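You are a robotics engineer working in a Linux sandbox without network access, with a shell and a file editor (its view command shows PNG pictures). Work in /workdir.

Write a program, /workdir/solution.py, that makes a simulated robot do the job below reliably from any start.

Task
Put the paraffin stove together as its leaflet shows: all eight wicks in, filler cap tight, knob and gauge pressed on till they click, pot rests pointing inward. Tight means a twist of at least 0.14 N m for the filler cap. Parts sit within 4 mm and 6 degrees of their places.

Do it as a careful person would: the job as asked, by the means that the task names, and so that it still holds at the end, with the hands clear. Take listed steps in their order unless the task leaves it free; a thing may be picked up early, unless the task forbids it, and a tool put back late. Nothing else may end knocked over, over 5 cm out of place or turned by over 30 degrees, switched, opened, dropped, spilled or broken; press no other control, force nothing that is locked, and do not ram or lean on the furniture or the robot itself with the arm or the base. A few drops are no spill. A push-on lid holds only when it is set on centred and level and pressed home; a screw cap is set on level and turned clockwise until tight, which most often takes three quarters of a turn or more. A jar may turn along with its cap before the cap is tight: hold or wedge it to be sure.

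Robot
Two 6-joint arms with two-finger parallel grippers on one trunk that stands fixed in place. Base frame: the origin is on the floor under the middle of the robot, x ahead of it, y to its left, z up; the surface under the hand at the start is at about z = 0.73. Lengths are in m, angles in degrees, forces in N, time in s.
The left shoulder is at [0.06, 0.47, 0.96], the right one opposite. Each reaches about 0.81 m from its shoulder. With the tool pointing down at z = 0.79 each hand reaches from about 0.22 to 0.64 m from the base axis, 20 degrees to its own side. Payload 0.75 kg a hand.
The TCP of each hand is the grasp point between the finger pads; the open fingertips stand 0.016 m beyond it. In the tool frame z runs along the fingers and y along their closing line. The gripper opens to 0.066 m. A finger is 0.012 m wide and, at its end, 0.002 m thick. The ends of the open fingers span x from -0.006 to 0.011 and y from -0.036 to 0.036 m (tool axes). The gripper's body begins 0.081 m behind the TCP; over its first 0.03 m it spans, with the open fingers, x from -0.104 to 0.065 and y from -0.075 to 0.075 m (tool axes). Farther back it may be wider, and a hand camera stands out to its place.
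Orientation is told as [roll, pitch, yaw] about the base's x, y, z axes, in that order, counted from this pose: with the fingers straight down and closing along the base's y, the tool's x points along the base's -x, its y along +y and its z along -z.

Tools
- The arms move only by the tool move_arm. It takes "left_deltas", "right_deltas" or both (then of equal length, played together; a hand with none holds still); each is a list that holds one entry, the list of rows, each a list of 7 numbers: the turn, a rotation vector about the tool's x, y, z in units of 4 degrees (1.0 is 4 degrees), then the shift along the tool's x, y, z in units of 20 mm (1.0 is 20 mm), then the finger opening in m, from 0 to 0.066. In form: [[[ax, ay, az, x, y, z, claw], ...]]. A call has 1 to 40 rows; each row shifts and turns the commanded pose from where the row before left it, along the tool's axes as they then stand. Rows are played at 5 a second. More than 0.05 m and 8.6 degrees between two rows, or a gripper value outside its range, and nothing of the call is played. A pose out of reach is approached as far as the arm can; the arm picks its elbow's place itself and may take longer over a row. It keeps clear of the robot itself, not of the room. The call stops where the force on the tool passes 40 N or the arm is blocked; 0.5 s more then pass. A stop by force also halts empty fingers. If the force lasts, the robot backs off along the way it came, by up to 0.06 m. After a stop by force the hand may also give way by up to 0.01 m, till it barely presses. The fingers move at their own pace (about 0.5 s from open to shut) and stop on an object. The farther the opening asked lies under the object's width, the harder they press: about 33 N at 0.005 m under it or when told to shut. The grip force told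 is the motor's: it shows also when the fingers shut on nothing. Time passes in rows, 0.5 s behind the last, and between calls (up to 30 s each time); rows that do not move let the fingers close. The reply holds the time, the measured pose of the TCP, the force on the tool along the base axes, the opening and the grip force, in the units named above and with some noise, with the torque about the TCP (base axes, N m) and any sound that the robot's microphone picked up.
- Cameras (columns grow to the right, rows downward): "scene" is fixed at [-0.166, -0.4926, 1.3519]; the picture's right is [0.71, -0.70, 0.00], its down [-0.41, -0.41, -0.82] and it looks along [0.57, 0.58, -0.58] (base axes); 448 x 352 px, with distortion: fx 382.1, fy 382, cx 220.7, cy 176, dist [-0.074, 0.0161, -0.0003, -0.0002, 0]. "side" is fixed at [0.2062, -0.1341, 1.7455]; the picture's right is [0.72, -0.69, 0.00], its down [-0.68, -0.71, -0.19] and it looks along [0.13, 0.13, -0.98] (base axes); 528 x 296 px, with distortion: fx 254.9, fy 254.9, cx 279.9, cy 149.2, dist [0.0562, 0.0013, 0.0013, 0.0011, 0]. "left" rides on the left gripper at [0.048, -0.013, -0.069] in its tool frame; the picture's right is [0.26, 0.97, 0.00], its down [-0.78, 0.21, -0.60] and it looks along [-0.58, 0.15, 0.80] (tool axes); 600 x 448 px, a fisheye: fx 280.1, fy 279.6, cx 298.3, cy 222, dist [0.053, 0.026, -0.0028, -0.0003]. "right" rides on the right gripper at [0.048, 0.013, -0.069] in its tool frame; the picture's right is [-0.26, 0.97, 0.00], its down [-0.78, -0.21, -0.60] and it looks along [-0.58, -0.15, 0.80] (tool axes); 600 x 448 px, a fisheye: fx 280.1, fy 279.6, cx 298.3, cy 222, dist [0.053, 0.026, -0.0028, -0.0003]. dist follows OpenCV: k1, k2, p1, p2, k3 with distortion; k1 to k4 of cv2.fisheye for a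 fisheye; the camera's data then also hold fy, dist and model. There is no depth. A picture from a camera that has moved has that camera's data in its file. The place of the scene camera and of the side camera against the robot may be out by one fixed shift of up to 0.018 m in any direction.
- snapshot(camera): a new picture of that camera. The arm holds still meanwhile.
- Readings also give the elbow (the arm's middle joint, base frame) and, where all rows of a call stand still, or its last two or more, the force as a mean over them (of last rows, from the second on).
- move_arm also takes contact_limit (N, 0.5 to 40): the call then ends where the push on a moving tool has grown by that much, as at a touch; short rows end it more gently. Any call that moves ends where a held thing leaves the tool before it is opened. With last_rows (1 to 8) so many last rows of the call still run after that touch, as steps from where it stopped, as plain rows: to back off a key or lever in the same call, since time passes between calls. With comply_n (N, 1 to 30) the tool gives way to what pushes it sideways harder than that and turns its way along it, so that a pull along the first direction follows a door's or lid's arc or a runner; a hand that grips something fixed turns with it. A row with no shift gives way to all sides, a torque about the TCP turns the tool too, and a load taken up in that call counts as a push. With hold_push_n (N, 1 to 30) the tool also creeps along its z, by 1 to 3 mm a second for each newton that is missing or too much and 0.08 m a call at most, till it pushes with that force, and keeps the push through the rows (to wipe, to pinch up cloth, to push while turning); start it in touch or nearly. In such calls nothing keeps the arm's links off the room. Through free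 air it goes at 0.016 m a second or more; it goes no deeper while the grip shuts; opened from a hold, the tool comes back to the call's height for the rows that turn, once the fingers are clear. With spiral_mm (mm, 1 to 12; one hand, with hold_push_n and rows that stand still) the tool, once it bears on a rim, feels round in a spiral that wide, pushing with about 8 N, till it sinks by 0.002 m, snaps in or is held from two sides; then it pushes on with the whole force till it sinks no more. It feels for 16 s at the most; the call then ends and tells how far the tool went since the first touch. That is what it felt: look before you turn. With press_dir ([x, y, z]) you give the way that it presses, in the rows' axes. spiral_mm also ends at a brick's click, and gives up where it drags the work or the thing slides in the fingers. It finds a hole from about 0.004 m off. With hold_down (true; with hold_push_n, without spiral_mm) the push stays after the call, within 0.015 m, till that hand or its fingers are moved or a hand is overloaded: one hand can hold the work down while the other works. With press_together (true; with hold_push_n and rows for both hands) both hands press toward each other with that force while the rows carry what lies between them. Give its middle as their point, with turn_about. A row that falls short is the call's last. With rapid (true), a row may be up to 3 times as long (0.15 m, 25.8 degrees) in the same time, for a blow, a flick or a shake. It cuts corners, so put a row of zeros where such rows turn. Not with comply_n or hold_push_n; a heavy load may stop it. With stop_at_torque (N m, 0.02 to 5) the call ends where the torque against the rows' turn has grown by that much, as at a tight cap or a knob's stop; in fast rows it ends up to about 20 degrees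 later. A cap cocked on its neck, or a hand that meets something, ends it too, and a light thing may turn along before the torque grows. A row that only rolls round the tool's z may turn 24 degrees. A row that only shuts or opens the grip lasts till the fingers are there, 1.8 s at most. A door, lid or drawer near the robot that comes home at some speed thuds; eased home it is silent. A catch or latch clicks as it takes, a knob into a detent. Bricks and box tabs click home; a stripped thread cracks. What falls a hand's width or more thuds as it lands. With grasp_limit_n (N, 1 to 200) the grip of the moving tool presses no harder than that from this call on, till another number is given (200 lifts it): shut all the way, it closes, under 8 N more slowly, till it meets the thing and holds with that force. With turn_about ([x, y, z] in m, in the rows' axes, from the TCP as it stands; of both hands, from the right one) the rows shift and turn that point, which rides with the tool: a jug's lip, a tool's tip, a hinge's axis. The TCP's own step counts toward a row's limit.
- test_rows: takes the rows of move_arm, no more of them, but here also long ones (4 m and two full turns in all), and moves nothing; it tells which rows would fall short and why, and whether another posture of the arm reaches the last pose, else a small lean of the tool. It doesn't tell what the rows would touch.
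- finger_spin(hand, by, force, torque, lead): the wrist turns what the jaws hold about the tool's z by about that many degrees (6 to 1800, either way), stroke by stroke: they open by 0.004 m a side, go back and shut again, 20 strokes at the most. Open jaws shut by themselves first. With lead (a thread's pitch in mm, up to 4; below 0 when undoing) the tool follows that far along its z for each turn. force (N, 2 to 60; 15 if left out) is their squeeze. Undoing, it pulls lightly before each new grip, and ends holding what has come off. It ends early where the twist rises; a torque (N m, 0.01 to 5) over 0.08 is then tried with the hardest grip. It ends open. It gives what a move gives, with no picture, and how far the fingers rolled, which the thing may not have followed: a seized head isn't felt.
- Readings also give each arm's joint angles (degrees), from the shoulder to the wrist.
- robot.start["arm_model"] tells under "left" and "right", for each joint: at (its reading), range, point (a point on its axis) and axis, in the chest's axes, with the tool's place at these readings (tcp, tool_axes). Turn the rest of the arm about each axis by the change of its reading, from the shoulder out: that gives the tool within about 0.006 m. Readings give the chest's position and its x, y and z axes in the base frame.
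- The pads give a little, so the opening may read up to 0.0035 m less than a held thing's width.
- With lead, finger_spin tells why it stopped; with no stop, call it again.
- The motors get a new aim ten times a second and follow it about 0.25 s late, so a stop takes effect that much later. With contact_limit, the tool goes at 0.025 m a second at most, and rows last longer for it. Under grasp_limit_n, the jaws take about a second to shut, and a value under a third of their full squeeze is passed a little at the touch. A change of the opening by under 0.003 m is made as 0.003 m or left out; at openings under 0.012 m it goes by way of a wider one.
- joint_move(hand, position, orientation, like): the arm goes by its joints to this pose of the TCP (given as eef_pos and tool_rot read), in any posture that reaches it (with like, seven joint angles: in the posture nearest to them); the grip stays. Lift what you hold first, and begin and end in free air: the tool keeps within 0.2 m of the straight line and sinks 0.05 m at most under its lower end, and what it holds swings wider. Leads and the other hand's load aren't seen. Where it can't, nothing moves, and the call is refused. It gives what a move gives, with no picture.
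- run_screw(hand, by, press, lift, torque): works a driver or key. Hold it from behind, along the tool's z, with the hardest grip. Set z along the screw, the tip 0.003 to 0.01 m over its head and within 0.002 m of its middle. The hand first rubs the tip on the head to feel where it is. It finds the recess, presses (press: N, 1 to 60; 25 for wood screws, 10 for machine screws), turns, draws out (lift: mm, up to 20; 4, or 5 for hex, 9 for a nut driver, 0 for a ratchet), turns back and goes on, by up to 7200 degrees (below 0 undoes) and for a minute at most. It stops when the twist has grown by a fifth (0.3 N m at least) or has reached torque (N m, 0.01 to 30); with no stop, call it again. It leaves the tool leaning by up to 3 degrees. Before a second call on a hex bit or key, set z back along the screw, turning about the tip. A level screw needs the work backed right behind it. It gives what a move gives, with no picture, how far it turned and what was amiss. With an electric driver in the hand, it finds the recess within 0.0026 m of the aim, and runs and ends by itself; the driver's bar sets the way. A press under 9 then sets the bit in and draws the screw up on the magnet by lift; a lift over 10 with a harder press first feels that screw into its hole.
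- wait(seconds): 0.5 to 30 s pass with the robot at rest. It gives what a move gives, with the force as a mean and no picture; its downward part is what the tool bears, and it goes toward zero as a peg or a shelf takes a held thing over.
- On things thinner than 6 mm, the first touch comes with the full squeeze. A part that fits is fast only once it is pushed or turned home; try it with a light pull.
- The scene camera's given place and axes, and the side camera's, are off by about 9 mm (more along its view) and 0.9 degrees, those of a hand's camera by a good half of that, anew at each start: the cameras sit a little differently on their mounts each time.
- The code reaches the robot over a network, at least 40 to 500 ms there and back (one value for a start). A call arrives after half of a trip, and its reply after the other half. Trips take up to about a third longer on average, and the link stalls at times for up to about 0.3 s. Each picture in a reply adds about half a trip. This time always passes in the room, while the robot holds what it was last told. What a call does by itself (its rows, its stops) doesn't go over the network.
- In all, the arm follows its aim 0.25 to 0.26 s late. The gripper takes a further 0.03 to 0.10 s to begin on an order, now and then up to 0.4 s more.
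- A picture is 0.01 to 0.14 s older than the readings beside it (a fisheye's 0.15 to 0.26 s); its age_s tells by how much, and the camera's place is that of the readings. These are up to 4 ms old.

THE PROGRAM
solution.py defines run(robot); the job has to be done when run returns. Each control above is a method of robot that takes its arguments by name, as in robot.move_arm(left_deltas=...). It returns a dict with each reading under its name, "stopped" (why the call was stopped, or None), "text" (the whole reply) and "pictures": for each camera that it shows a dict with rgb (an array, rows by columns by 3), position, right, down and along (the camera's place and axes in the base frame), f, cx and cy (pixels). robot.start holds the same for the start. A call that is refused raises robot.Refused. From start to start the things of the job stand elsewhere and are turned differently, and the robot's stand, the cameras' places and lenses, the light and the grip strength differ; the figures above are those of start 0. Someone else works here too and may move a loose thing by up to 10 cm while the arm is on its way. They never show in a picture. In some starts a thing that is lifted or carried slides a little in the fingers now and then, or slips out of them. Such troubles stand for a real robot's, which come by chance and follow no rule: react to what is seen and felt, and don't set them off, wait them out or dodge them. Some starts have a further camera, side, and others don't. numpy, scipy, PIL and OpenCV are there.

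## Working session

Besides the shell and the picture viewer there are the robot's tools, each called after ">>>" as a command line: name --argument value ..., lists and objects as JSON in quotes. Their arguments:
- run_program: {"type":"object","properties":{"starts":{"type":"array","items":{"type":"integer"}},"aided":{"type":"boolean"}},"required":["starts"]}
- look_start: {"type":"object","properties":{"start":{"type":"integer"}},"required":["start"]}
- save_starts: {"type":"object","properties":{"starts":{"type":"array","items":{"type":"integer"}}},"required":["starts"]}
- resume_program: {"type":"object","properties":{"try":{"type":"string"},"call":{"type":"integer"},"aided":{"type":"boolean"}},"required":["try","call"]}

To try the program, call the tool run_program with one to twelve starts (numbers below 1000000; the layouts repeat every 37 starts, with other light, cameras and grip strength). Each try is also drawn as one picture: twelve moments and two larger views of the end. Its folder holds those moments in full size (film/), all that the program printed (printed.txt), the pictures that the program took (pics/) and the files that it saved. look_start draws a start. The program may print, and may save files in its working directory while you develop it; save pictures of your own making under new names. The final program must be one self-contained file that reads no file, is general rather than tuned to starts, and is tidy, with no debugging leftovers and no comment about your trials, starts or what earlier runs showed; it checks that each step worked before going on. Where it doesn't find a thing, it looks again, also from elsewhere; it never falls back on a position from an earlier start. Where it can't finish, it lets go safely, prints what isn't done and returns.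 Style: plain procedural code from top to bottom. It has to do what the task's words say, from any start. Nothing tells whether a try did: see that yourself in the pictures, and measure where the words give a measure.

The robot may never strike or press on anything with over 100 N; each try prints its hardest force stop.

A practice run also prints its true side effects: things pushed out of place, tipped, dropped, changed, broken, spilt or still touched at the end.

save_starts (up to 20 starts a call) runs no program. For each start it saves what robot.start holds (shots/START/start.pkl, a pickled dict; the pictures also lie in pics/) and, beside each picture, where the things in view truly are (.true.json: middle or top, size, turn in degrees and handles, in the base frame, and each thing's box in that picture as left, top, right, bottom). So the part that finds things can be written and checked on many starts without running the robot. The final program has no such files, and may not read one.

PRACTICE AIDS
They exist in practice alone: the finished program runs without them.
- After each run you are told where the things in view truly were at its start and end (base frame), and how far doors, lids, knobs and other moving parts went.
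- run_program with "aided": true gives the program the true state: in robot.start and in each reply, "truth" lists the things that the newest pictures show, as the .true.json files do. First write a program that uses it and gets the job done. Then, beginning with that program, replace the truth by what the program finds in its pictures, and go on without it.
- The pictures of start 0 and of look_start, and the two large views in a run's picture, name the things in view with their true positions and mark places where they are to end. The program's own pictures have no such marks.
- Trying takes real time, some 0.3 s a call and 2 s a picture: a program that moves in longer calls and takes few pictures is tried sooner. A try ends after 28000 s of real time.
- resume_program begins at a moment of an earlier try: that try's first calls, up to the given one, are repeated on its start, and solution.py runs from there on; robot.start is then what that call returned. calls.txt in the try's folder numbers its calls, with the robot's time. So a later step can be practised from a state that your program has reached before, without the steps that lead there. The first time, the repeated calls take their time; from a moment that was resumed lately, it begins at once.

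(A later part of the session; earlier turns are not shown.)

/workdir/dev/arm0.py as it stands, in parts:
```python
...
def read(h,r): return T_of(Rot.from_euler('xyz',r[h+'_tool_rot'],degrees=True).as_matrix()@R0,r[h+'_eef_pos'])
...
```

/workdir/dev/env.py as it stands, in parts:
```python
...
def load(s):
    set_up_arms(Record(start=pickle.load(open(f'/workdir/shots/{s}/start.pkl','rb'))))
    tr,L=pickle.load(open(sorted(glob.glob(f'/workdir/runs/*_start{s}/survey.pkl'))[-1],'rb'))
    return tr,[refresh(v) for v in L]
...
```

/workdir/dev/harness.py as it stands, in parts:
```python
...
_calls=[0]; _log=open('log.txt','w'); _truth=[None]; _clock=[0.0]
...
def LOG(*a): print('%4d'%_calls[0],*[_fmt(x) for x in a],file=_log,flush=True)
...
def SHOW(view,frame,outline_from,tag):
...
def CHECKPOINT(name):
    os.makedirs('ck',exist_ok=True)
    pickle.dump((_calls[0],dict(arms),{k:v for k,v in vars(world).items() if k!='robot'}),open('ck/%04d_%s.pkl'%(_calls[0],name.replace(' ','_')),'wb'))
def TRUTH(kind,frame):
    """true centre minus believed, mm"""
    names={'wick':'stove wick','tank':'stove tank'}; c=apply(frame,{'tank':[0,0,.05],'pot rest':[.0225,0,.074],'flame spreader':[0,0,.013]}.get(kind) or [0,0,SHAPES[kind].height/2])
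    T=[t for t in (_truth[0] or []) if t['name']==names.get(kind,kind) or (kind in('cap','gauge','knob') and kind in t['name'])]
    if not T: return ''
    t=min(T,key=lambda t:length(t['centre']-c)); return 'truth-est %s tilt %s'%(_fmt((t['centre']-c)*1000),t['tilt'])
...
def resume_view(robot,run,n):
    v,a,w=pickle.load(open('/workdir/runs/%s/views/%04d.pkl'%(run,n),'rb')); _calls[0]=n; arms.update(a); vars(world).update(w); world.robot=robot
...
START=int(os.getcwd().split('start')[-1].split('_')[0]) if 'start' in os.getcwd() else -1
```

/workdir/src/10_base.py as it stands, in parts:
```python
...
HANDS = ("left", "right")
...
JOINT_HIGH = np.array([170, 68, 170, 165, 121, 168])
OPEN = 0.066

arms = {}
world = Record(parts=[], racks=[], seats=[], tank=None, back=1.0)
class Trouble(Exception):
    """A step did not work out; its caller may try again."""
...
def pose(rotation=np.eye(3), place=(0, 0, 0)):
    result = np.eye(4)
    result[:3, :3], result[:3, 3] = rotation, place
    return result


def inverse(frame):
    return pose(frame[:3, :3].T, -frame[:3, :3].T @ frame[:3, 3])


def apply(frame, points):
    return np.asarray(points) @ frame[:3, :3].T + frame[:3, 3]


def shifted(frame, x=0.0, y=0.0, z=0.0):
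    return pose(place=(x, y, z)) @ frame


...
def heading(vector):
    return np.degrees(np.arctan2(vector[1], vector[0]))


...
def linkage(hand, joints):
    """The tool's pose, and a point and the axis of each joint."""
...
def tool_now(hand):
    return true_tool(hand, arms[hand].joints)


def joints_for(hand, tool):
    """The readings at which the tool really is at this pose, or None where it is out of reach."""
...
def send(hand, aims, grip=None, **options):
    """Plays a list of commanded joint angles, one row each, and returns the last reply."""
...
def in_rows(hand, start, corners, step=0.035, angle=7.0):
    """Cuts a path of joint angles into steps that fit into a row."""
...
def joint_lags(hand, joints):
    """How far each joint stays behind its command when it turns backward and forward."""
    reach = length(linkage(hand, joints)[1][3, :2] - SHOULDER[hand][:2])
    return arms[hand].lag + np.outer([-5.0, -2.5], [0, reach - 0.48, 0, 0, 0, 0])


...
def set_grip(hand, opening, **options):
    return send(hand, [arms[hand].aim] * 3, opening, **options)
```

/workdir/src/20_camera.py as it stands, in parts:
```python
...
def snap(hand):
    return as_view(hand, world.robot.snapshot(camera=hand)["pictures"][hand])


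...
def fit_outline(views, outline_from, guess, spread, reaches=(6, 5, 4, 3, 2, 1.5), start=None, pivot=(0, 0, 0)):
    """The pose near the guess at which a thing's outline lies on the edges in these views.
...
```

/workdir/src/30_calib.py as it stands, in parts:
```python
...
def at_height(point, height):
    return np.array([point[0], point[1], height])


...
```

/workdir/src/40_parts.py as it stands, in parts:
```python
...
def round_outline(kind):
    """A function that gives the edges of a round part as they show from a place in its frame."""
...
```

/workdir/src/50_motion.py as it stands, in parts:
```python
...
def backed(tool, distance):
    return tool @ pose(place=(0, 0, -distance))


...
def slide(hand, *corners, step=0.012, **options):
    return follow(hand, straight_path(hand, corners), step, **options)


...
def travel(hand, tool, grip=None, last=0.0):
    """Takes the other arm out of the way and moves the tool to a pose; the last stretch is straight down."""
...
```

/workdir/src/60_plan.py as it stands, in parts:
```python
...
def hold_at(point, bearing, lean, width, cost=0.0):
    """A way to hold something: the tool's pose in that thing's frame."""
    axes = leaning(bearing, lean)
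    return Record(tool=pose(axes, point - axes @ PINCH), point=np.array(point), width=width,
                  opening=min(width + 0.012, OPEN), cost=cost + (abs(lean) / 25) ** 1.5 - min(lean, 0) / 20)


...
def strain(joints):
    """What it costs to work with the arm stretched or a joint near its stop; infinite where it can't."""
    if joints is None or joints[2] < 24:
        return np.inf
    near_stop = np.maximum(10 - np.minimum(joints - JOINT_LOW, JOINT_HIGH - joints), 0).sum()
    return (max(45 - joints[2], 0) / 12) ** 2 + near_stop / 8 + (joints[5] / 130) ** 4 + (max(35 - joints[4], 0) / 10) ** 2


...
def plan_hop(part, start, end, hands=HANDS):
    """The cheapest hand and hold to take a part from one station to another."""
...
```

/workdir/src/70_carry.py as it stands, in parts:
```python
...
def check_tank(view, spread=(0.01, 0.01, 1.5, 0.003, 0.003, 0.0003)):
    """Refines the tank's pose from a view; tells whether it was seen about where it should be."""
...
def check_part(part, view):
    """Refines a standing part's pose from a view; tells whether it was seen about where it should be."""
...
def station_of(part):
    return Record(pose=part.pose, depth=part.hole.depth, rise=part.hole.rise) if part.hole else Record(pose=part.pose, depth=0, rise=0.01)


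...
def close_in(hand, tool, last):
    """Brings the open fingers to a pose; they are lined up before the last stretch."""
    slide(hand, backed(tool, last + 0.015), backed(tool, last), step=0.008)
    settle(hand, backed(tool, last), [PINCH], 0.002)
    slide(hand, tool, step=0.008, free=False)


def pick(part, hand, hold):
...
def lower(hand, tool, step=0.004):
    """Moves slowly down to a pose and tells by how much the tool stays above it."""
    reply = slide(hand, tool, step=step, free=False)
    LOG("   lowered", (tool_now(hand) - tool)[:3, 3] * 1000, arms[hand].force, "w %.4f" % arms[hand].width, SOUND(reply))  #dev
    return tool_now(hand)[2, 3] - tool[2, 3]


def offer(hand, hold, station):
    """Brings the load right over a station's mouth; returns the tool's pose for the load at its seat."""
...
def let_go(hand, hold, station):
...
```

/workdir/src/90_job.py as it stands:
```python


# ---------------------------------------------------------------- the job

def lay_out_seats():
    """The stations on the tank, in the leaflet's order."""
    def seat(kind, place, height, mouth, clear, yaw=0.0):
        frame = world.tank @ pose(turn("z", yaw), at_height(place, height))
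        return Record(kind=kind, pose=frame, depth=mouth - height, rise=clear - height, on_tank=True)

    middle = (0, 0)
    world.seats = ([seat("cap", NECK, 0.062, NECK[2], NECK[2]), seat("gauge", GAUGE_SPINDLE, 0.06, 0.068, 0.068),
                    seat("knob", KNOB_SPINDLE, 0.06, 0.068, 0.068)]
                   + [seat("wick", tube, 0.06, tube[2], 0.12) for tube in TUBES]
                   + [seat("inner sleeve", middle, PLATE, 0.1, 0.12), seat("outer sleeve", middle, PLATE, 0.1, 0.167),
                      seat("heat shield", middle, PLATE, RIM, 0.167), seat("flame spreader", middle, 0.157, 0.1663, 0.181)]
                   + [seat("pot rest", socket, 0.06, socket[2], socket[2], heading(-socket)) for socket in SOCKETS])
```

```bash
cd /workdir && cut -c1-200 runs/017_start1/log.txt
```

```text
 164 left 0 0.812286009739036 [np.float64(-1.9), np.float64(-1.2), np.float64(1.0), np.float64(9.6), np.float64(1.0), np.float64(-1.2), np.float64(-1.9)]
 164 left 180 2.267180649205156 [np.float64(-2.3), np.float64(-2.3), np.float64(-1.2), np.float64(9.6), np.float64(-1.2), np.float64(-2.3)]
 164 right 0 5.207185872310247 [np.float64(-1.9), np.float64(-1.2), np.float64(1.0), np.float64(9.6), np.float64(1.0), np.float64(-1.2), np.float64(-1.9)]
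 164 right 180 0.06120240742092136 [np.float64(-2.3), np.float64(-2.3), np.float64(-1.2), np.float64(9.6), np.float64(-1.2), np.float64(-2.3), np.float64(-2.3)]
 166    settle 0 [ 0.239  0.184 -0.53 ]
 169 stroke 0 w 0.031 19.3 tq [-0.26, 0.02, -0.01] [ 67.4 -68.   76. ]
 170    a 30 tq [0.06, 0.14, 0.04] F [-3.6 -5.5  7.6] roll lag 0.24 w 0.031 [ 67.4 -67.9  75.6]
 171    a 15 tq [-0.18, -0.02, 0.1] F [-2.4 -2.8 10.7] roll lag 0.64 w 0.031 [ 67.3 -67.7  75.5]
 172    a 0 tq [0.12, 0.03, 0.05] F [-1.5 -4.4  8.9] roll lag 0.12 w 0.031 [ 67.6 -67.4  75.4]
 173    a -15 tq [-0.26, 0.04, 0.09] F [ 0.2  0.3 12.8] roll lag 0.56 w 0.031 [ 67.5 -67.4  75.1]
 174    a -30 tq [-0.2, 0.06, 0.06] F [-0.9 -0.5 15.5] roll lag 0.68 w 0.031 [ 67.7 -67.3  74.8]
 175    a -45 tq [0.16, -0.1, 0.08] F [-2.2 -5.1  8.5] roll lag 0.66 w 0.031 [ 67.9 -67.4  74.7]
 179 stroke 1 w 0.0317 18.1 tq [0.1, 0.01, -0.02] [ 69.9 -68.2  71. ]
 180    a 30 tq [-0.08, 0.19, 0.07] F [-4.5 -5.8  6.4] roll lag 0.09 w 0.0317 [ 69.4 -69.3  70.8]
 181    a 15 tq [-0.01, 0.16, 0.05] F [-4.6 -5.8  5.2] roll lag 0.45 w 0.0317 [ 68.8 -70.6  70.6]
 182    a 0 tq [-0.06, 0.14, 0.09] F [-3.7 -1.8  6.5] roll lag 0.33 w 0.0317 [ 68.1 -71.9  70.5]
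 183    a -15 tq [0.11, 0.12, 0.05] F [-1.5  0.4 -0.3] roll lag 0.26 w 0.0317 [ 67.5 -72.2  70.4]
 184    a -30 tq [-0.3, 0.07, 0.08] F [ 0.8  8.1 -4.4] roll lag 0.62 w 0.0317 [ 66.6 -72.6  70.2]
 185    a -45 tq [0.24, 0.07, 0.02] F [ 1.4  6.6 -6.3] roll lag 0.15 w 0.0317 [ 66.1 -71.8  70. ]
 189 stroke 2 w 0.031 17.5 tq [0.08, -0.27, 0.04] [ 70.5 -66.8  70.8]
 190    a 30 tq [0.12, 0.02, 0.06] F [-3.3 -8.9  3.5] roll lag 0.59 w 0.031 [ 70.3 -67.7  70.6]
 191    a 15 tq [0.11, 0.15, 0.08] F [-4.3 -6.8  4.6] roll lag 0.42 w 0.031 [ 69.9 -68.6  70.4]
 192    a 0 tq [-0.22, -0.08, 0.07] F [-2.9 -1.7 -1.1] roll lag 0.53 w 0.0306 [ 69.1 -69.7  70.3]
 193    a -15 tq [0.1, 0.2, 0.02] F [-1.7 -1.4 -1.1] roll lag 0.09 w 0.0306 [ 68.6 -69.2  70.2]
 194    a -30 tq [0.33, -0.18, 0.09] F [-0.1  0.3 -7.1] roll lag 0.35 w 0.0306 [ 69.2 -68.9  70.1]
 195    a -45 tq [0.01, 0.08, 0.07] F [-1.6 -0.7 -5.3] roll lag 0.30 w 0.0306 [ 68.5 -68.6  70.1]
 199 stroke 3 w 0.032 19.3 tq [0.17, -0.09, -0.02] [ 71.6 -65.6  71.1]
 200    a 30 tq [0.02, 0.1, 0.03] F [-1.8 -8.6  3.8] roll lag 0.40 w 0.032 [ 71.4 -66.3  70.9]
 201    a 15 tq [0.06, 0.01, 0.09] F [ -3.8 -10.    3.3] roll lag 0.07 w 0.0317 [ 71.1 -67.   70.7]
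 202    a 0 tq [0.05, -0.09, 0.02] F [-3.6 -8.   1.7] roll lag 0.37 w 0.0317 [ 70.6 -67.6  70.6]
 203    a -15 tq [-0.04, 0.2, 0.06] F [-1.  -2.8  1.5] roll lag 0.25 w 0.0317 [ 69.8 -67.9  70.4]
 204    a -30 tq [-0.26, 0.09, 0.07] F [ 2.9  3.7 -5. ] roll lag 0.12 w 0.0317 [ 69.1 -68.3  70.3]
 205    a -45 tq [-0.38, 0.02, 0.09] F [ 4.1  9.3 -3.3] roll lag 0.70 w 0.0317 [ 68.7 -68.5  70.1]
 209 stroke 4 w 0.031 17.4 tq [-0.01, -0.3, -0.01] [ 71.9 -66.2  71.3]
 210    a 30 tq [0.12, -0.05, 0.04] F [ -4.1 -10.8   3.5] roll lag 0.40 w 0.031 [ 71.7 -67.2  71.1]
 211    a 15 tq [0.03, 0.18, 0.03] F [-4.2 -9.5  5.1] roll lag 0.06 w 0.031 [ 71.3 -68.1  70.9]
 212    a 0 tq [0.02, 0.19, 0.04] F [-4.3 -7.4  3.9] roll lag 0.37 w 0.031 [ 70.6 -68.7  70.5]
 213    a -15 tq [-0.05, 0.02, 0.05] F [-2.3 -2.  -0.8] roll lag 0.57 w 0.031 [ 69.9 -69.2  70.4]
 214    a -30 tq [0.07, 0.1, 0.05] F [-0.7  1.7 -0.8] roll lag 0.08 w 0.031 [ 69.  -69.6  70.2]
 215    a -45 tq [-0.36, 0.09, 0.05] F [ 1.3  6.8 -2.1] roll lag 0.54 w 0.031 [ 68.1 -69.7  70. ]
 219 stroke 5 w 0.0317 17.7 tq [-0.14, 0.12, -0.03] [ 71.  -66.8  71.7]
 220    a 30 tq [0.08, 0.0, 0.06] F [-3.7 -8.8  3.5] roll lag 0.43 w 0.0317 [ 70.8 -67.6  71.6]
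 221    a 15 tq [0.05, -0.11, 0.07] F [ -6.  -10.2   2.9] roll lag 0.36 w 0.0317 [ 70.4 -68.5  71.4]
 222    a 0 tq [-0.16, 0.18, 0.06] F [-3.7 -4.3  7.4] roll lag 0.26 w 0.0317 [ 69.9 -69.1  71.2]
 223    a -15 tq [-0.07, 0.1, 0.01] F [-4.2 -5.3  5.1] roll lag 0.38 w 0.0317 [ 69.2 -69.8  71. ]
 224    a -30 tq [-0.17, 0.14, 0.03] F [0.2 3.3 5.5] roll lag 0.45 w 0.0317 [ 68.5 -70.1  70.8]
 225    a -45 tq [-0.02, 0.07, 0.07] F [-1.   1.6 -1.4] roll lag 0.30 w 0.0317 [ 67.7 -70.4  70.7]
 229 stroke 6 w 0.0313 17.2 tq [0.11, -0.12, 0.02] [ 69.2 -66.8  72.1]
 230    a 30 tq [-0.14, 0.09, 0.06] F [-1.4 -4.3  6.9] roll lag 0.34 w 0.0313 [ 69.1 -67.3  71.9]
 231    a 15 tq [-0.08, 0.06, 0.03] F [-3.  -5.5  3.9] roll lag 0.24 w 0.0313 [ 69.  -67.9  71.7]
 232    a 0 tq [-0.16, 0.0, 0.08] F [-1.9 -2.2  6.4] roll lag 0.48 w 0.0313 [ 68.7 -68.3  71.6]
 233    a -15 tq [0.13, 0.05, 0.07] F [-0.3 -1.7  5.9] roll lag 0.26 w 0.0313 [ 68.3 -68.5  71.4]
 234    a -30 tq [-0.18, 0.05, 0.07] F [1.6 4.1 4.3] roll lag 0.52 w 0.0313 [ 67.9 -68.8  71.3]
 235    a -45 tq [-0.4, 0.14, 0.06] F [ 3.2  6.8 -1.2] roll lag 0.06 w 0.0313 [ 67.2 -68.8  71. ]
 239 stroke 7 w 0.0317 16.8 tq [-0.08, -0.03, -0.03] [ 71.3 -67.2  70.8]
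 240    a 30 tq [-0.15, 0.17, 0.01] F [-4.1 -9.9  6.4] roll lag 0.22 w 0.0317 [ 71.1 -68.4  70.6]
 241    a 15 tq [0.12, 0.11, 0.04] F [-5.  -8.7  3. ] roll lag -0.01 w 0.0317 [ 70.6 -69.6  70.5]
 242    a 0 tq [-0.1, 0.03, 0.06] F [-2.3 -3.2 -5.9] roll lag 0.68 w 0.0317 [ 69.7 -71.1  70.1]
 243    a -15 tq [-0.2, 0.13, 0.04] F [-3.1  0.   3.6] roll lag 0.33 w 0.0317 [ 68.4 -71.7  69.8]
 244    a -30 tq [-0.16, 0.09, 0.13] F [-0.2  4.8 -5.9] roll lag 0.94 w 0.0317 [ 67.7 -72.1  69.7]
 245    a -45 tq [-0.06, 0.15, 0.23] F [ 1.6  8.7 -1.8] roll lag 1.20 w 0.0313 [ 66.4 -72.   69.8]
```

```bash
cd /workdir && cat >> dev/harness.py <<'EOF'
_take=take_readings; _states=open('states.pkl','wb')
def _state(): return dict(arms),{k:v for k,v in vars(world).items() if k not in('robot','views')}
def take_readings(reply):
    _take(reply); pickle.dump((_calls[0],*_state()),_states); _states.flush()
def resume_call(robot,run,n):
    f=open('/workdir/runs/%s/states.pkl'%run,'rb')
    while True:
        k,a,w=pickle.load(f)
        if k==n: break
    _calls[0]=n; arms.update(a); vars(world).update(w); world.robot=robot
EOF
cat > dev/main.py <<'EOF'
def main(robot):
    resume_view(robot,'016_start%d'%START,{0:157,1:164,2:139}[START])
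    part=[p for p in world.parts if p.kind=='cap'][0]
    best=(np.inf,)
    for hand in HANDS:
        for flip in (0,180):
            def tool_at(a,z=0.077,flip=flip): return world.tank@hold_at(at_height(NECK,z),heading(NECK)+flip+a,0,0.0326).tool
            J=[joints_for(hand,tool_at(a)) for a in (-35,0,35)]; c=sum(map(strain,J))+flip/180
            if c<best[0]: best=(c,hand,tool_at)
    c,hand,tool_at=best; arm=arms[hand]; LOG(hand,c)
    travel(hand,backed(tool_at(35),0.04),0.044); close_in(hand,tool_at(35),0.02)
    z=0.077
    for k in range(16):
        r=set_grip(hand,0); p=apply(inverse(world.tank),apply(tool_now(hand),PINCH))*1000
        r=slide(hand,*[tool_at(a,z-0.001) for a in range(30,-36,-5)],free=False,stop_at_torque=0.15)
        LOG('stroke',k,'w',arm.width,'tq',r[hand+'_ft_torque'],arm.force,'roll lag %.2f'%(arm.aim-arm.joints)[5],p,apply(inverse(world.tank),apply(tool_now(hand),PINCH))*1000)
        tight=r['stopped']
        if tight: LOG(heading((inverse(tool_at(0))@tool_now(hand))[:,0]))
        set_grip(hand,0.041); z=max(z-0.0007,0.069); slide(hand,tool_at(0,z),tool_at(35,z),free=False)
        if tight: break
    r=set_grip(hand,0)
    for a in range(32,-36,-3):
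        r=slide(hand,tool_at(a,z),free=False)
        LOG('  a',a,'w',arm.width,'tq',r[hand+'_ft_torque'],'roll lag %.2f'%(arm.aim-arm.joints)[5])
    set_grip(hand,0.044); slide(hand,backed(tool_at(0),0.0),backed(tool_at(0),0.03),backed(tool_at(0),0.06),free=False)
    v=snap(hand); check_tank(v)
    f=fit_outline([v],round_outline('cap'),world.tank@pose(place=at_height(NECK,0.058)),[.01,.01,.01,.001,.001,.004]); LOG(f.share,f.count,(inverse(world.tank)@f.pose)[:3,3]*1000); SHOW(v,f.pose,round_outline('cap'),'cap')
EOF
```

```text
(no output)
```

>>> resume_program --try "016_start2" --call 139 --aided true

```text
start 2: the program ran to its end; ended at 380 s after 38 calls; force stops 0; side effects: none; picture: runs/018_start2/film.png
truly, at the start (base frame, m): stove tank middle [0.564, 0.057, 0.78], turned 91.0 degrees; stove wick middle [0.356, -0.105, 0.767], turned -1.0 degrees; stove wick middle [0.392, -0.105, 0.767], turned -1.0 degrees; stove wick middle [0.355, -0.141, 0.767], turned -1.0 degrees; stove wick middle [0.391, -0.141, 0.767], turned -1.0 degrees; stove wick middle [0.355, -0.177, 0.767], turned -1.0 degrees; stove wick middle [0.391, -0.177, 0.767], turned -1.0 degrees; stove wick middle [0.354, -0.213, 0.767], turned -1.0 degrees; stove wick middle [0.39, -0.213, 0.767], turned -1.0 degrees; inner sleeve middle [0.389, 0.293, 0.767], turned -1.0 degrees; outer sleeve middle [0.492, 0.262, 0.764], turned 5.0 degrees; heat shield middle [0.64, 0.242, 0.774], turned 5.0 degrees; flame spreader middle [0.387, 0.192, 0.743], turned 132.0 degrees; pot rest middle [0.522, -0.23, 0.819], turned -88.0 degrees; pot rest middle [0.564, -0.229, 0.819], turned -88.0 degrees; pot rest middle [0.606, -0.227, 0.819], turned -88.0 degrees
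truly, at the end (base frame, m): stove tank middle [0.4, 0.042, 0.78], turned 101.0 degrees; stove wick middle [0.356, -0.105, 0.767], turned -1.0 degrees; stove wick middle [0.392, -0.105, 0.767], turned -1.0 degrees; stove wick middle [0.355, -0.141, 0.767], turned -1.0 degrees; stove wick middle [0.391, -0.141, 0.767], turned -1.0 degrees; stove wick middle [0.355, -0.177, 0.767], turned -1.0 degrees; stove wick middle [0.391, -0.177, 0.767], turned -1.0 degrees; stove wick middle [0.354, -0.213, 0.767], turned -1.0 degrees; stove wick middle [0.39, -0.213, 0.767], turned -1.0 degrees; inner sleeve middle [0.389, 0.293, 0.767], turned -1.0 degrees; outer sleeve middle [0.492, 0.262, 0.764], turned 5.0 degrees; heat shield middle [0.64, 0.242, 0.774], turned 5.0 degrees; flame spreader middle [0.387, 0.192, 0.743], turned 132.0 degrees; pot rest middle [0.522, -0.23, 0.819], turned -88.0 degrees; pot rest middle [0.564, -0.229, 0.819], turned -88.0 degrees; pot rest middle [0.606, -0.227, 0.819], turned -88.0 degrees
calls 177 clock 379.4 cpu 0
```

```bash
cd /workdir && cut -c1-200 runs/018_start2/log.txt
```

```text
 139 left 1.375910242113485
 141    settle 0 [ 0.8 -1.3  2. ]
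 144 stroke 0 w 0.0312 tq [-0.38, -0.27, 0.04] [-5.6  5.5  0.1] roll lag -0.09 [ 67.2 -68.6  77.4] [ 67.8 -68.   76.7]
 148    !!  STOP stopped in row 16 (left hand): the torque grew by the amount asked; the commanded pose is now the measured one
 148 stroke 1 w 0.0308 tq [-0.03, -0.06, -0.05] [-0.9  2.3  0. ] roll lag 0.00 [ 68.5 -68.5  75.9] [ 68.8 -68.2  75. ]
 148 33.69517943232703
 152   a 32 w 0.0308 tq [-0.23, -0.45, 0.08] roll lag -0.76
 153   a 29 w 0.0308 tq [-0.01, -0.08, 0.05] roll lag -0.90
 154   a 26 w 0.0308 tq [0.04, -0.03, 0.03] roll lag -0.90
 155   a 23 w 0.0308 tq [0.03, -0.11, 0.03] roll lag -0.73
 156   a 20 w 0.0308 tq [0.05, -0.02, 0.01] roll lag -0.87
 157   a 17 w 0.0308 tq [-0.07, -0.16, 0.06] roll lag -0.69
 158   a 14 w 0.0308 tq [-0.02, -0.08, 0.02] roll lag -0.79
 159   a 11 w 0.0308 tq [0.13, -0.07, 0.0] roll lag -0.61
 160   a 8 w 0.0308 tq [-0.02, -0.04, 0.05] roll lag -0.67
 161   a 5 w 0.0308 tq [-0.13, -0.32, 0.02] roll lag -0.58
 162   a 2 w 0.0308 tq [-0.15, -0.27, 0.0] roll lag -0.47
 163   a -1 w 0.0308 tq [-0.16, -0.24, 0.07] roll lag -0.58
 164   a -4 w 0.0308 tq [-0.02, 0.03, -0.05] roll lag -0.69
 165   a -7 w 0.0308 tq [0.0, -0.03, 0.04] roll lag -0.70
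 166   a -10 w 0.0308 tq [0.02, -0.01, 0.05] roll lag -0.69
 167   a -13 w 0.0308 tq [-0.18, -0.19, 0.04] roll lag -0.78
 168   a -16 w 0.0308 tq [-0.23, -0.18, 0.03] roll lag -0.66
 169   a -19 w 0.0308 tq [-0.27, -0.25, 0.05] roll lag -0.65
 170   a -22 w 0.0308 tq [-0.09, -0.09, 0.03] roll lag -0.64
 171   a -25 w 0.0308 tq [-0.24, -0.24, 0.03] roll lag -0.66
 172   a -28 w 0.0308 tq [-0.1, -0.05, 0.01] roll lag -0.81
 173   a -31 w 0.0308 tq [-0.05, -0.03, 0.06] roll lag -0.69
 174   a -34 w 0.0308 tq [-0.02, 0.0, 0.04] roll lag -0.73
 177    tank 0.69/42 [ 0.116 -0.107 -0.394 -0.131]
 177 0.7222222222222222 26 [ 68.5 -68.1  62.1]
```

```bash
cd /workdir && cat > dev/main.py <<'EOF'
def main(robot):
    resume_view(robot,'016_start%d'%START,{0:157,1:164,2:139}[START])
    part=[p for p in world.parts if p.kind=='cap'][0]
    best=(np.inf,)
    for hand in HANDS:
        for flip in (0,180):
            def tool_at(a,z=0.077,flip=flip): return world.tank@hold_at(at_height(NECK,z),heading(NECK)+flip+a,0,0.0326).tool
            J=[joints_for(hand,tool_at(a)) for a in (-35,0,35)]; c=sum(map(strain,J))+flip/180
            if c<best[0]: best=(c,hand,tool_at)
    c,hand,tool_at=best; arm=arms[hand]; LOG(hand,c)
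    travel(hand,backed(tool_at(35),0.04),0.044); close_in(hand,tool_at(35),0.02)
    z=0.077; hard=0
    for k in range(16):
        r=set_grip(hand,0); p=apply(inverse(world.tank),apply(tool_now(hand),PINCH))*1000; T=[]
        for a in np.linspace(35,-35,15 if hard else 5)[1:]:
            r=slide(hand,tool_at(a,z-0.001),free=False); T.append(r[hand+'_ft_torque'][2])
        LOG('stroke',k,'w',arm.width,'tq',T,'roll lag %.2f'%(arm.aim-arm.joints)[5],p,apply(inverse(world.tank),apply(tool_now(hand),PINCH))*1000)
        set_grip(hand,0.041); z=max(z-0.0007,0.069); slide(hand,tool_at(0,z),tool_at(35,z),free=False)
        hard+=max(T)>0.13
        if hard>2: break
    set_grip(hand,0.044); slide(hand,backed(tool_at(0),0.0),backed(tool_at(0),0.03),backed(tool_at(0),0.06),free=False)
    v=snap(hand); check_tank(v)
    f=fit_outline([v],round_outline('cap'),world.tank@pose(place=at_height(NECK,0.058)),[.01,.01,.01,.001,.001,.004]); LOG(f.share,f.count,(inverse(world.tank)@f.pose)[:3,3]*1000); SHOW(v,f.pose,round_outline('cap'),'cap')
EOF
```

```text
(no output)
```

>>> resume_program --try "016_start2" --call 139

```text
start 2: the program ran to its end; ended at 532 s after 110 calls; force stops 0; side effects: none; picture: runs/019_start2/film.png
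truly, at the start (base frame, m): stove tank middle [0.564, 0.057, 0.78], turned 91.0 degrees; stove wick middle [0.356, -0.105, 0.767], turned -1.0 degrees; stove wick middle [0.392, -0.105, 0.767], turned -1.0 degrees; stove wick middle [0.355, -0.141, 0.767], turned -1.0 degrees; stove wick middle [0.391, -0.141, 0.767], turned -1.0 degrees; stove wick middle [0.355, -0.177, 0.767], turned -1.0 degrees; stove wick middle [0.391, -0.177, 0.767], turned -1.0 degrees; stove wick middle [0.354, -0.213, 0.767], turned -1.0 degrees; stove wick middle [0.39, -0.213, 0.767], turned -1.0 degrees; inner sleeve middle [0.389, 0.293, 0.767], turned -1.0 degrees; outer sleeve middle [0.492, 0.262, 0.764], turned 5.0 degrees; heat shield middle [0.64, 0.242, 0.774], turned 5.0 degrees; flame spreader middle [0.387, 0.192, 0.743], turned 132.0 degrees; pot rest middle [0.522, -0.23, 0.819], turned -88.0 degrees; pot rest middle [0.564, -0.229, 0.819], turned -88.0 degrees; pot rest middle [0.606, -0.227, 0.819], turned -88.0 degrees
truly, at the end (base frame, m): stove tank middle [0.396, 0.053, 0.78], turned 96.0 degrees; stove wick middle [0.356, -0.105, 0.767], turned -1.0 degrees; stove wick middle [0.392, -0.105, 0.767], turned -1.0 degrees; stove wick middle [0.355, -0.141, 0.767], turned -1.0 degrees; stove wick middle [0.391, -0.141, 0.767], turned -1.0 degrees; stove wick middle [0.355, -0.177, 0.767], turned -1.0 degrees; stove wick middle [0.391, -0.177, 0.767], turned -1.0 degrees; stove wick middle [0.354, -0.213, 0.767], turned -1.0 degrees; stove wick middle [0.39, -0.213, 0.767], turned -1.0 degrees; inner sleeve middle [0.389, 0.293, 0.767], turned -1.0 degrees; outer sleeve middle [0.492, 0.262, 0.764], turned 5.0 degrees; heat shield middle [0.64, 0.242, 0.774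], turned 5.0 degrees; flame spreader middle [0.387, 0.192, 0.743], turned 132.0 degrees; pot rest middle [0.522, -0.23, 0.819], turned -88.0 degrees; pot rest middle [0.564, -0.229, 0.819], turned -88.0 degrees; pot rest middle [0.606, -0.227, 0.819], turned -88.0 degrees
calls 249 clock 531.4 cpu 1
```

>>> resume_program --try "016_start0" --call 157

```text
start 0: the program ran to its end; ended at 546 s after 111 calls; force stops 0; side effects: none; picture: runs/020_start0/film.png
truly, at the start (base frame, m): stove tank middle [0.543, -0.045, 0.78], turned -81.0 degrees; stove wick middle [0.316, -0.146, 0.767], turned -22.0 degrees; stove wick middle [0.349, -0.16, 0.767], turned -22.0 degrees; stove wick middle [0.302, -0.179, 0.767], turned -22.0 degrees; stove wick middle [0.335, -0.193, 0.767], turned -22.0 degrees; stove wick middle [0.288, -0.212, 0.767], turned -22.0 degrees; stove wick middle [0.322, -0.226, 0.767], turned -22.0 degrees; stove wick middle [0.275, -0.246, 0.767], turned -22.0 degrees; stove wick middle [0.308, -0.259, 0.767], turned -22.0 degrees; inner sleeve middle [0.288, 0.235, 0.767], turned -102.0 degrees; outer sleeve middle [0.408, 0.17, 0.764], turned 109.0 degrees; heat shield middle [0.574, 0.218, 0.774], turned -134.0 degrees; flame spreader middle [0.288, 0.158, 0.743], turned -2.0 degrees; pot rest middle [0.498, -0.266, 0.819], turned -75.0 degrees; pot rest middle [0.539, -0.255, 0.819], turned -75.0 degrees; pot rest middle [0.579, -0.243, 0.819], turned -75.0 degrees
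truly, at the end (base frame, m): stove tank middle [0.358, -0.017, 0.78], turned -104.0 degrees; stove wick middle [0.316, -0.146, 0.767], turned -22.0 degrees; stove wick middle [0.349, -0.16, 0.767], turned -22.0 degrees; stove wick middle [0.302, -0.179, 0.767], turned -22.0 degrees; stove wick middle [0.335, -0.193, 0.767], turned -22.0 degrees; stove wick middle [0.288, -0.212, 0.767], turned -22.0 degrees; stove wick middle [0.322, -0.226, 0.767], turned -22.0 degrees; stove wick middle [0.275, -0.246, 0.767], turned -22.0 degrees; stove wick middle [0.308, -0.259, 0.767], turned -22.0 degrees; inner sleeve middle [0.288, 0.235, 0.767], turned -102.0 degrees; outer sleeve middle [0.403, 0.186, 0.764], turned 108.0 degrees; heat shield middle [0.574, 0.218, 0.774], turned -134.0 degrees; flame spreader middle [0.288, 0.158, 0.743], turned -2.0 degrees; pot rest middle [0.498, -0.266, 0.819], turned -75.0 degrees; pot rest middle [0.539, -0.255, 0.819], turned -75.0 degrees; pot rest middle [0.579, -0.243, 0.819], turned -75.0 degrees
calls 268 clock 545.7 cpu 1
```

```bash
cd /workdir && cut -c1-200 runs/019_start2/log.txt runs/020_start0/log.txt
```

```text
 139 left 1.375910242113485
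 141    settle 0 [ 0.7 -1.4  1.6]
 147 stroke 0 w 0.0312 tq [0.0, 0.04, 0.0, 0.0] roll lag -0.08 [ 66.9 -69.   77.9] [ 67.7 -67.9  77.1]
 154 stroke 1 w 0.0308 tq [0.01, 0.04, 0.01, 0.05] roll lag -0.11 [ 68.2 -68.5  75.2] [ 68.8 -68.1  74.3]
 161 stroke 2 w 0.0308 tq [0.03, 0.03, 0.11, 0.06] roll lag -0.10 [ 68.  -68.4  75.8] [ 69.  -67.4  74.5]
 168 stroke 3 w 0.0308 tq [0.04, 0.02, 0.01, 0.05] roll lag -0.04 [ 68.1 -67.7  74.7] [ 69.1 -66.7  73.7]
 175 stroke 4 w 0.0308 tq [0.07, 0.07, 0.06, 0.04] roll lag 0.17 [ 67.5 -68.   74.1] [ 69.3 -66.3  73. ]
 182 stroke 5 w 0.0308 tq [0.05, 0.05, 0.04, 0.05] roll lag -0.02 [ 69.5 -67.9  73.2] [ 70.  -67.5  71.9]
 189 stroke 6 w 0.0308 tq [0.03, 0.02, 0.04, 0.02] roll lag 0.18 [ 69.  -67.1  72.2] [ 70.5 -66.   70.8]
 196 stroke 7 w 0.0312 tq [0.02, -0.02, 0.02, 0.0] roll lag 0.13 [ 69.3 -67.1  71.6] [ 70.5 -66.   70.6]
 203 stroke 8 w 0.0312 tq [0.02, 0.01, 0.02, 0.02] roll lag 0.22 [ 70.1 -67.4  71.1] [ 70.8 -66.6  69.7]
 210 stroke 9 w 0.0316 tq [0.06, 0.07, 0.05, 0.14] roll lag -0.11 [ 70.1 -67.1  70.8] [ 71.3 -65.7  69.7]
 227 stroke 10 w 0.0308 tq [0.16, 0.17, 0.21, 0.25, 0.5, 0.36, 0.27, 0.26, 0.49, 0.61, 0.6, 0.61, 0.25, 0.36] roll lag -1.39 [ 69.4 -66.8  69.6] [ 69.3 -62.   69. ]
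 244 stroke 11 w 0.0281 tq [0.23, 0.53, 0.58, 0.62, 0.6, 0.23, 0.4, 0.25, 0.46, 0.15, 0.41, 0.66, 1.0, 1.1] roll lag -4.20 [ 69.9 -68.2  68.5] [ 64.3 -60.9  69.1]
 249    tank 0.27/16 [ 2.5 -0.9  1.1  0. ]
 249 0.2972972972972973 11 [ 69.6 -70.4  67.5]
 157 right 1.0420729101440118
 160    settle 0 [ 0.262 -0.456  0.055]
 166 stroke 0 w 0.031 tq [0.03, 0.03, 0.07, 0.03] roll lag -0.21 [ 67.8 -68.9  77.2] [ 68.7 -68.1  76.4]
 173 stroke 1 w 0.031 tq [0.06, 0.05, 0.05, 0.0] roll lag -0.24 [ 68.1 -67.8  75.1] [ 68.6 -68.6  74.3]
 180 stroke 2 w 0.031 tq [0.07, 0.07, 0.05, 0.05] roll lag -0.37 [ 68.8 -68.2  74.6] [ 69.4 -67.5  73.7]
 187 stroke 3 w 0.031 tq [0.07, 0.03, 0.04, 0.09] roll lag -0.11 [ 69.5 -67.5  74.5] [ 69.7 -67.5  73.5]
 194 stroke 4 w 0.031 tq [0.01, 0.08, 0.05, 0.07] roll lag 0.38 [ 69.5 -67.4  72.8] [ 69.1 -68.8  72.2]
 201 stroke 5 w 0.031 tq [0.08, 0.04, 0.02, 0.05] roll lag 0.03 [ 69.2 -67.7  71.9] [ 69.4 -67.8  71.3]
 208 stroke 6 w 0.031 tq [0.04, 0.12, 0.04, 0.06] roll lag -0.03 [ 70.1 -67.8  72.4] [ 70.3 -67.8  71.4]
 215 stroke 7 w 0.031 tq [0.04, 0.03, 0.04, 0.04] roll lag 0.17 [ 69.8 -67.   71.8] [ 70.4 -66.4  70.8]
 222 stroke 8 w 0.031 tq [0.08, 0.08, 0.06, 0.1] roll lag 0.42 [ 70.2 -66.5  70.9] [ 70.1 -66.9  70. ]
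 229 stroke 9 w 0.0313 tq [0.07, 0.01, 0.13, 0.27] roll lag 0.57 [ 70.  -67.   70.3] [ 70.2 -67.1  69.5]
 246 stroke 10 w 0.0306 tq [0.53, 0.48, 0.37, 0.31, 0.39, 0.6, 0.63, 0.62, 0.6, 0.24, 0.43, 0.73, 0.98, 1.25] roll lag 4.60 [ 70.5 -67.3  69.7] [ 65.  -70.2  69.7]
 263 stroke 11 w 0.0302 tq [0.51, 0.45, 0.33, 0.28, 0.32, 0.43, 0.51, 0.58, 0.54, 0.29, 0.47, 0.74, 1.19, 1.37] roll lag 4.84 [ 70.5 -70.9  70.7] [ 63.7 -68.2  70.4]
 268    tank 0.71/123 [-4.2  5.   1.   0.1]
 268 0.6111111111111112 22 [ 68.4 -68.2  56.9]
```

```bash
cd /workdir && cat >> src/50_motion.py <<'EOF'


def press(hand, forces, **options):
    """Leans on what the fingers touch with these downward forces in turn, by winding up each joint as its load asks."""
    arm = arms[hand]
    tool, points, axes = linkage(hand, arm.joints + arm.offset)
    per_newton = (axes * np.cross(apply(tool, PINCH) - points, [0, 0, -1])).sum(axis=1) / STIFFNESS
    slack = joint_lags(hand, arm.joints).mean(axis=0)
    aims = [arm.joints + slack + force * per_newton for force in forces]
    return send(hand, in_rows(hand, arm.aim, aims, 0.005), **options)
EOF
python3 - <<'EOF'
p='/workdir/src/10_base.py'; s=open(p).read()
s=s.replace("OPEN = 0.066\n","STIFFNESS = np.array([4.5, 4.5, 4.5, 1.25, 1.25, 0.25])  # N m for each degree\nOPEN = 0.066\n")
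open(p,'w').write(s)
p='/workdir/src/90_job.py'; s=open(p).read()
s=s.replace('seat("cap", NECK, 0.062, NECK[2], NECK[2])','seat("cap", NECK, 0.0645, NECK[2], NECK[2])')
s+='''

def plan_screwing():
    """The hand and the bearing of its fingers, midway through a stroke, for turning the filler cap."""
    def cost(hand, bearing):
        return sum(strain(joints_for(hand, on_cap(bearing + swing, 0.07))) for swing in (-35, 0, 35))

    options = [(cost(hand, heading(NECK) + flip) + flip / 180, hand, heading(NECK) + flip) for hand in HANDS for flip in (0, 180)]
    if min(options)[0] == np.inf:
        raise Trouble("no hand reaches the filler cap upright")
    return min(options)[1:]


def on_cap(bearing, height):
    return world.tank @ hold_at(at_height(NECK, height), bearing, 0, 0).tool


def screw_cap(part):
    """Turns the cap in short strokes, for the burner's rim leaves no room for long ones, until two in a row meet resistance."""
    hand, bearing = plan_screwing()
    height, stops = 0.077, 0
    travel(hand, backed(on_cap(bearing + 35, height), 0.045), 0.044)
    close_in(hand, on_cap(bearing + 35, height), 0.02)
    for stroke in range(24):
        set_grip(hand, 0)
        reply = slide(hand, *[on_cap(bearing + swing, height - 0.001) for swing in range(30, -36, -5)], free=False, stop_at_torque=0.3)
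        LOG("   stroke", stroke, arms[hand].width, reply[hand + "_ft_torque"], heading((inverse(on_cap(bearing, 0)) @ tool_now(hand))[:, 0]))  #dev
        stops = stops + 1 if reply["stopped"] else 0
        set_grip(hand, 0.041)
        if stops == 2:
            break
        height = max(height - 0.0008, 0.069)
        slide(hand, on_cap(bearing, height), on_cap(bearing + 35, height), free=False)
    slide(hand, on_cap(bearing, height), free=False)
    slide(hand, backed(on_cap(bearing, height), 0.06), step=0.01)
    part.hole.pose = part.pose = world.tank @ pose(place=at_height(NECK, 0.057))
    view = snap(hand)
    check_tank(view)
    check_part(part, view)
'''
open(p,'w').write(s)
EOF
cat > dev/main.py <<'EOF'
def in_tank(hand): return apply(inverse(world.tank),(tool_now(hand)@arms[hand].held)[:3,3])*1000
def loose(kind): return [p for p in world.parts if p.kind==kind and not (p.hole and p.hole.on_tank)]
def main(robot):
    resume_view(robot,'016_start%d'%START,{0:157,1:164,2:139}[START])
    screw_cap([p for p in world.parts if p.kind=='cap'][0]); CHECKPOINT('cap')
    for seat in world.seats[1:3]:
        part=loose(seat.kind)[0]
        hop=plan_hop(part,station_of(part),seat); hand=hop.hand; LOG(seat.kind,hand,hop.cost,np.degrees(np.arcsin(hop.hold.tool[0, 2]))); pick(part,hand,hop.hold)
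        tool=offer(hand,hop.hold,seat)
        for dz in (0.006,0.002,-0.002):
            lower(hand,shifted(tool,z=dz)); LOG('dz',dz,in_tank(hand))
        for f in (5,10,15,20,25,30):
            r=press(hand,[f]*3); LOG('f',f,in_tank(hand),arms[hand].force,arms[hand].width)
        press(hand,[0]*3); LOG(in_tank(hand))
        let_go(hand,hop.hold,seat); v=snap(hand); check_tank(v); check_part(part,v)
        f=fit_outline([v],round_outline(part.kind),seat.pose,[.01,.01,.01,.0005,.0005,.004]); LOG(f.share,f.count,(inverse(world.tank)@f.pose)[:3,3]*1000); SHOW(v,f.pose,round_outline(part.kind),'z')
        CHECKPOINT(seat.kind)
EOF
```

```text
(no output)
```

>>> resume_program --try "016_start2" --call 139

```text
start 2: the program ran to its end; ended at 579 s after 110 calls; force stops 0; side effects: none; picture: runs/021_start2/film.png
truly, at the start (base frame, m): stove tank middle [0.564, 0.057, 0.78], turned 91.0 degrees; stove wick middle [0.356, -0.105, 0.767], turned -1.0 degrees; stove wick middle [0.392, -0.105, 0.767], turned -1.0 degrees; stove wick middle [0.355, -0.141, 0.767], turned -1.0 degrees; stove wick middle [0.391, -0.141, 0.767], turned -1.0 degrees; stove wick middle [0.355, -0.177, 0.767], turned -1.0 degrees; stove wick middle [0.391, -0.177, 0.767], turned -1.0 degrees; stove wick middle [0.354, -0.213, 0.767], turned -1.0 degrees; stove wick middle [0.39, -0.213, 0.767], turned -1.0 degrees; inner sleeve middle [0.389, 0.293, 0.767], turned -1.0 degrees; outer sleeve middle [0.492, 0.262, 0.764], turned 5.0 degrees; heat shield middle [0.64, 0.242, 0.774], turned 5.0 degrees; flame spreader middle [0.387, 0.192, 0.743], turned 132.0 degrees; pot rest middle [0.522, -0.23, 0.819], turned -88.0 degrees; pot rest middle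 [0.564, -0.229, 0.819], turned -88.0 degrees; pot rest middle [0.606, -0.227, 0.819], turned -88.0 degrees
truly, at the end (base frame, m): stove tank middle [0.4, 0.043, 0.78], turned 101.0 degrees; stove wick middle [0.356, -0.105, 0.767], turned -1.0 degrees; stove wick middle [0.392, -0.105, 0.767], turned -1.0 degrees; stove wick middle [0.355, -0.141, 0.767], turned -1.0 degrees; stove wick middle [0.391, -0.141, 0.767], turned -1.0 degrees; stove wick middle [0.355, -0.177, 0.767], turned -1.0 degrees; stove wick middle [0.391, -0.177, 0.767], turned -1.0 degrees; stove wick middle [0.354, -0.213, 0.767], turned -1.0 degrees; stove wick middle [0.39, -0.213, 0.767], turned -1.0 degrees; inner sleeve middle [0.389, 0.293, 0.767], turned -1.0 degrees; outer sleeve middle [0.492, 0.262, 0.764], turned 5.0 degrees; heat shield middle [0.64, 0.242, 0.774], turned 5.0 degrees; flame spreader middle [0.387, 0.192, 0.743], turned 132.0 degrees; pot rest middle [0.522, -0.23, 0.819], turned -88.0 degrees; pot rest middle [0.564, -0.229, 0.819], turned -88.0 degrees; pot rest middle [0.606, -0.227, 0.819], turned -88.0 degrees
calls 249 clock 578.6 cpu 3
```

```bash
cd /workdir && cut -c1-200 runs/021_start2/log.txt
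```

```text
 141    settle 0 [-0.559 -0.012 -0.295]
 144    stroke 0 0.0312 [-0.41, -0.2, 0.01] 34.88892857106634
 148    stroke 1 0.0308 [-0.41, -0.33, 0.03] 34.69547162645724
 152    stroke 2 0.0308 [-0.19, -0.14, -0.01] 34.7010632018224
 156    stroke 3 0.0308 [-0.23, -0.03, 0.09] 34.906550506105
 160    stroke 4 0.0308 [-0.1, 0.09, 0.02] 35.012335727840416
 164    stroke 5 0.0308 [0.04, 0.08, 0.04] 35.11503219110373
 168    stroke 6 0.0312 [0.36, 0.12, 0.05] 35.12775069592994
 172    stroke 7 0.0316 [0.25, 0.04, 0.07] 34.92780776574798
 176    stroke 8 0.0316 [-0.16, 0.02, 0.04] 35.03238101091052
 180    stroke 9 0.0316 [0.05, 0.01, 0.07] 34.837286411847444
 184    !!  STOP stopped in row 12 (left hand): the torque grew by the amount asked; the commanded pose is now the measured one
 184    stroke 10 0.0308 [0.07, 0.07, -0.25] 11.227237523198143
 188    !!  STOP stopped in row 4 (left hand): the torque grew by the amount asked; the commanded pose is now the measured one
 188    stroke 11 0.0308 [0.13, 0.25, -0.27] -25.475238125657974
 192    tank 0.78/49 [ 0.   1.4 -0.9  0. ]
 192    cap 0.75/15 [ 0.    -0.     0.     0.537 -0.098 -0.054]
 192 gauge left 2.3765177163003603e-06 0.0
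 194    gauge 0.64/30 [-0.    -0.     0.    -0.148 -0.338 -0.138]
 195    settle 0 [-0.1 -2.   0.3]
 196    at grasp [-0.5 -0.2 -1.4 -1.3 -1.1 -0.9]
 197    width 0.0254 force 33.4
 198    lifted, width 0.0254
 199    load 0.65/22 [ 0.13   0.212 -0.    -0.074 -0.069 -0.156]
 201    load 0.65/22 [ 0.077 -0.184 -0.     0.076  0.014  0.01 ]
 201    tank 0.68/94 [-0.162  0.255 -0.061 -0.03 ]
 202    settle 0 [ 2.5 -0.8  0.9]
 203    settle 1 [ 1.6 -0.7 -0.3]
 204    settle 2 [ 0.6  0.4 -1.2]
 205    settle 3 [ 1.6 -2.3  1.8]
 206    settle 4 [ 0.6 -1.2  1. ]
 207    settle 5 [ 0.7  0.5 -1.1]
 208    lowered [-0.   1.  -0.8] [-1.1  0.9  3. ] w 0.0254 
 208 dz 0.006 [69.1 67.8 65.2]
 209    lowered [-0.159  0.326  0.06 ] [-3.1  2.2  2. ] w 0.0254 
 209 dz 0.002 [68.4 68.1 62.1]
 210    lowered [-0.349  0.411 -0.705] [-1.2  0.2  2.1] w 0.0254 
 210 dz -0.002 [68.6 68.2 57.3]
 211 f 5 [68.9 68.1 57. ] [ 0.2 -1.7  0.8] 0.0254
 212 f 10 [69.  68.3 56.7] [-1.6  0.2  5.7] 0.0254
 213 f 15 [69.1 68.3 56.5] [ 2.5 -2.7 12.3] 0.0254
 214 f 20 [69.1 68.4 56.4] [ 0.2 -0.9 15. ] 0.0254
 215 f 25 [69.  68.4 56.1] [ 1.8 -2.9 19.8] 0.0254
 216    !! heard: snap
 216 f 30 [68.9 68.6 55.2] [ 3.3 -6.1 22.7] 0.0254
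 217 [69.  68.5 55.8]
 220    tank 0.68/119 [-0.101  0.462  0.123  0.166]
 220    gauge 0.54/22 [ 0.   0.   0.  -1.6 -0.7 -0.1]
 220 0.7659574468085106 36 [68.2 68.6 55.9]
 220 knob right 6.032854996839637 50.0
 223    knob 0.86/31 [ 0.    -0.     0.    -0.456 -0.287 -0.274]
 224    settle 0 [-2.6  1.4  0. ]
 225    settle 1 [-1.2  2.1 -0.2]
 226    settle 2 [-0.84   0.401 -0.639]
 227    at grasp [-0.4  0.3  0.3  1.2  2.  -1.7]
 228    width 0.0277 force 32.7
 229    lifted, width 0.0277
 230    load 0.92/23 [ 0.1 -1.9 -0.  -0.1  0.3  0. ]
 232    load 0.96/23 [-0.099 -0.672 -0.    -0.235  0.028  0.011]
 232    tank 0.48/59 [ 0.8 -1.4  0.8  0.4]
 233    settle 0 [-2.9 -1.6 -1.7]
 234    settle 1 [-1.  -1.1 -1.2]
 235    settle 2 [-0.5 -0.8 -2.4]
 236    settle 3 [ 0.   0.  -1.1]
 237    lowered [0.2 0.1 2.7] [-0.2  0.   1.2] w 0.0277 
 237 dz 0.006 [-67.9 -68.3  68.7]
 238    lowered [-0.419 -0.503  0.742] [-3.8 -2.9  2.2] w 0.0277 
 238 dz 0.002 [-68.5 -67.5  62.7]
 239    lowered [-0.3 -0.3  1.3] [-1.9 -2.4  2.9] w 0.0277 
 239 dz -0.002 [-68.3 -67.6  59.3]
 240 f 5 [-68.5 -67.4  58.9] [3.7 3.4 1.8] 0.0277
 241 f 10 [-68.7 -67.4  58. ] [6.2 5.9 5.9] 0.0277
 242 f 15 [-69.1 -67.4  57.6] [ 7.6  5.6 12.7] 0.0277
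 243 f 20 [-69.  -67.3  57.8] [ 9.7 10.4 14.4] 0.0277
 244 f 25 [-69.  -67.3  57.7] [10.3  9.3 18. ] 0.0277
 245    !! heard: snap
 245 f 30 [-69.6 -67.3  56.6] [12.6 13.8 21.5] 0.0277
 246 [-69.8 -67.3  56.8]
 249    tank 0.57/63 [-0.3 -1.1 -0.   0.4]
 249    knob 0.39/7 [-0.   0.   0.  -7.9  0.2 -0.4]
 249 0.5277777777777778 19 [-68.  -67.5  56.9]
```

```bash
cd /workdir && cat > dev/main.py <<'EOF'
def in_tank(hand): return apply(inverse(world.tank),(tool_now(hand)@arms[hand].held)[:3,3])*1000
def loose(kind): return [p for p in world.parts if p.kind==kind and not (p.hole and p.hole.on_tank)]
def main(robot):
    resume_view(robot,'021_start2',249)
    for seat in world.seats[3:5]:
        part=loose(seat.kind)[0]
        hop=plan_hop(part,station_of(part),seat); hand=hop.hand; LOG(seat.kind,hand,hop.cost,np.degrees(np.arcsin(hop.hold.tool[0, 2]))); pick(part,hand,hop.hold)
        tool=offer(hand,hop.hold,seat); LOG(TRUTH('wick',tool_now(hand)@arms[hand].held))
        for dz in (0.036,0.03,0.024,0.018,0.012,0.006,0.0,-0.004):
            miss=lower(hand,shifted(tool,z=dz)); LOG('dz',dz,in_tank(hand))
            if miss>0.007: break
        let_go(hand,hop.hold,seat); v=snap(hand); check_tank(v); check_part(part,v); LOG(TRUTH('wick',part.pose))
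EOF
```

```text
(no output)
```

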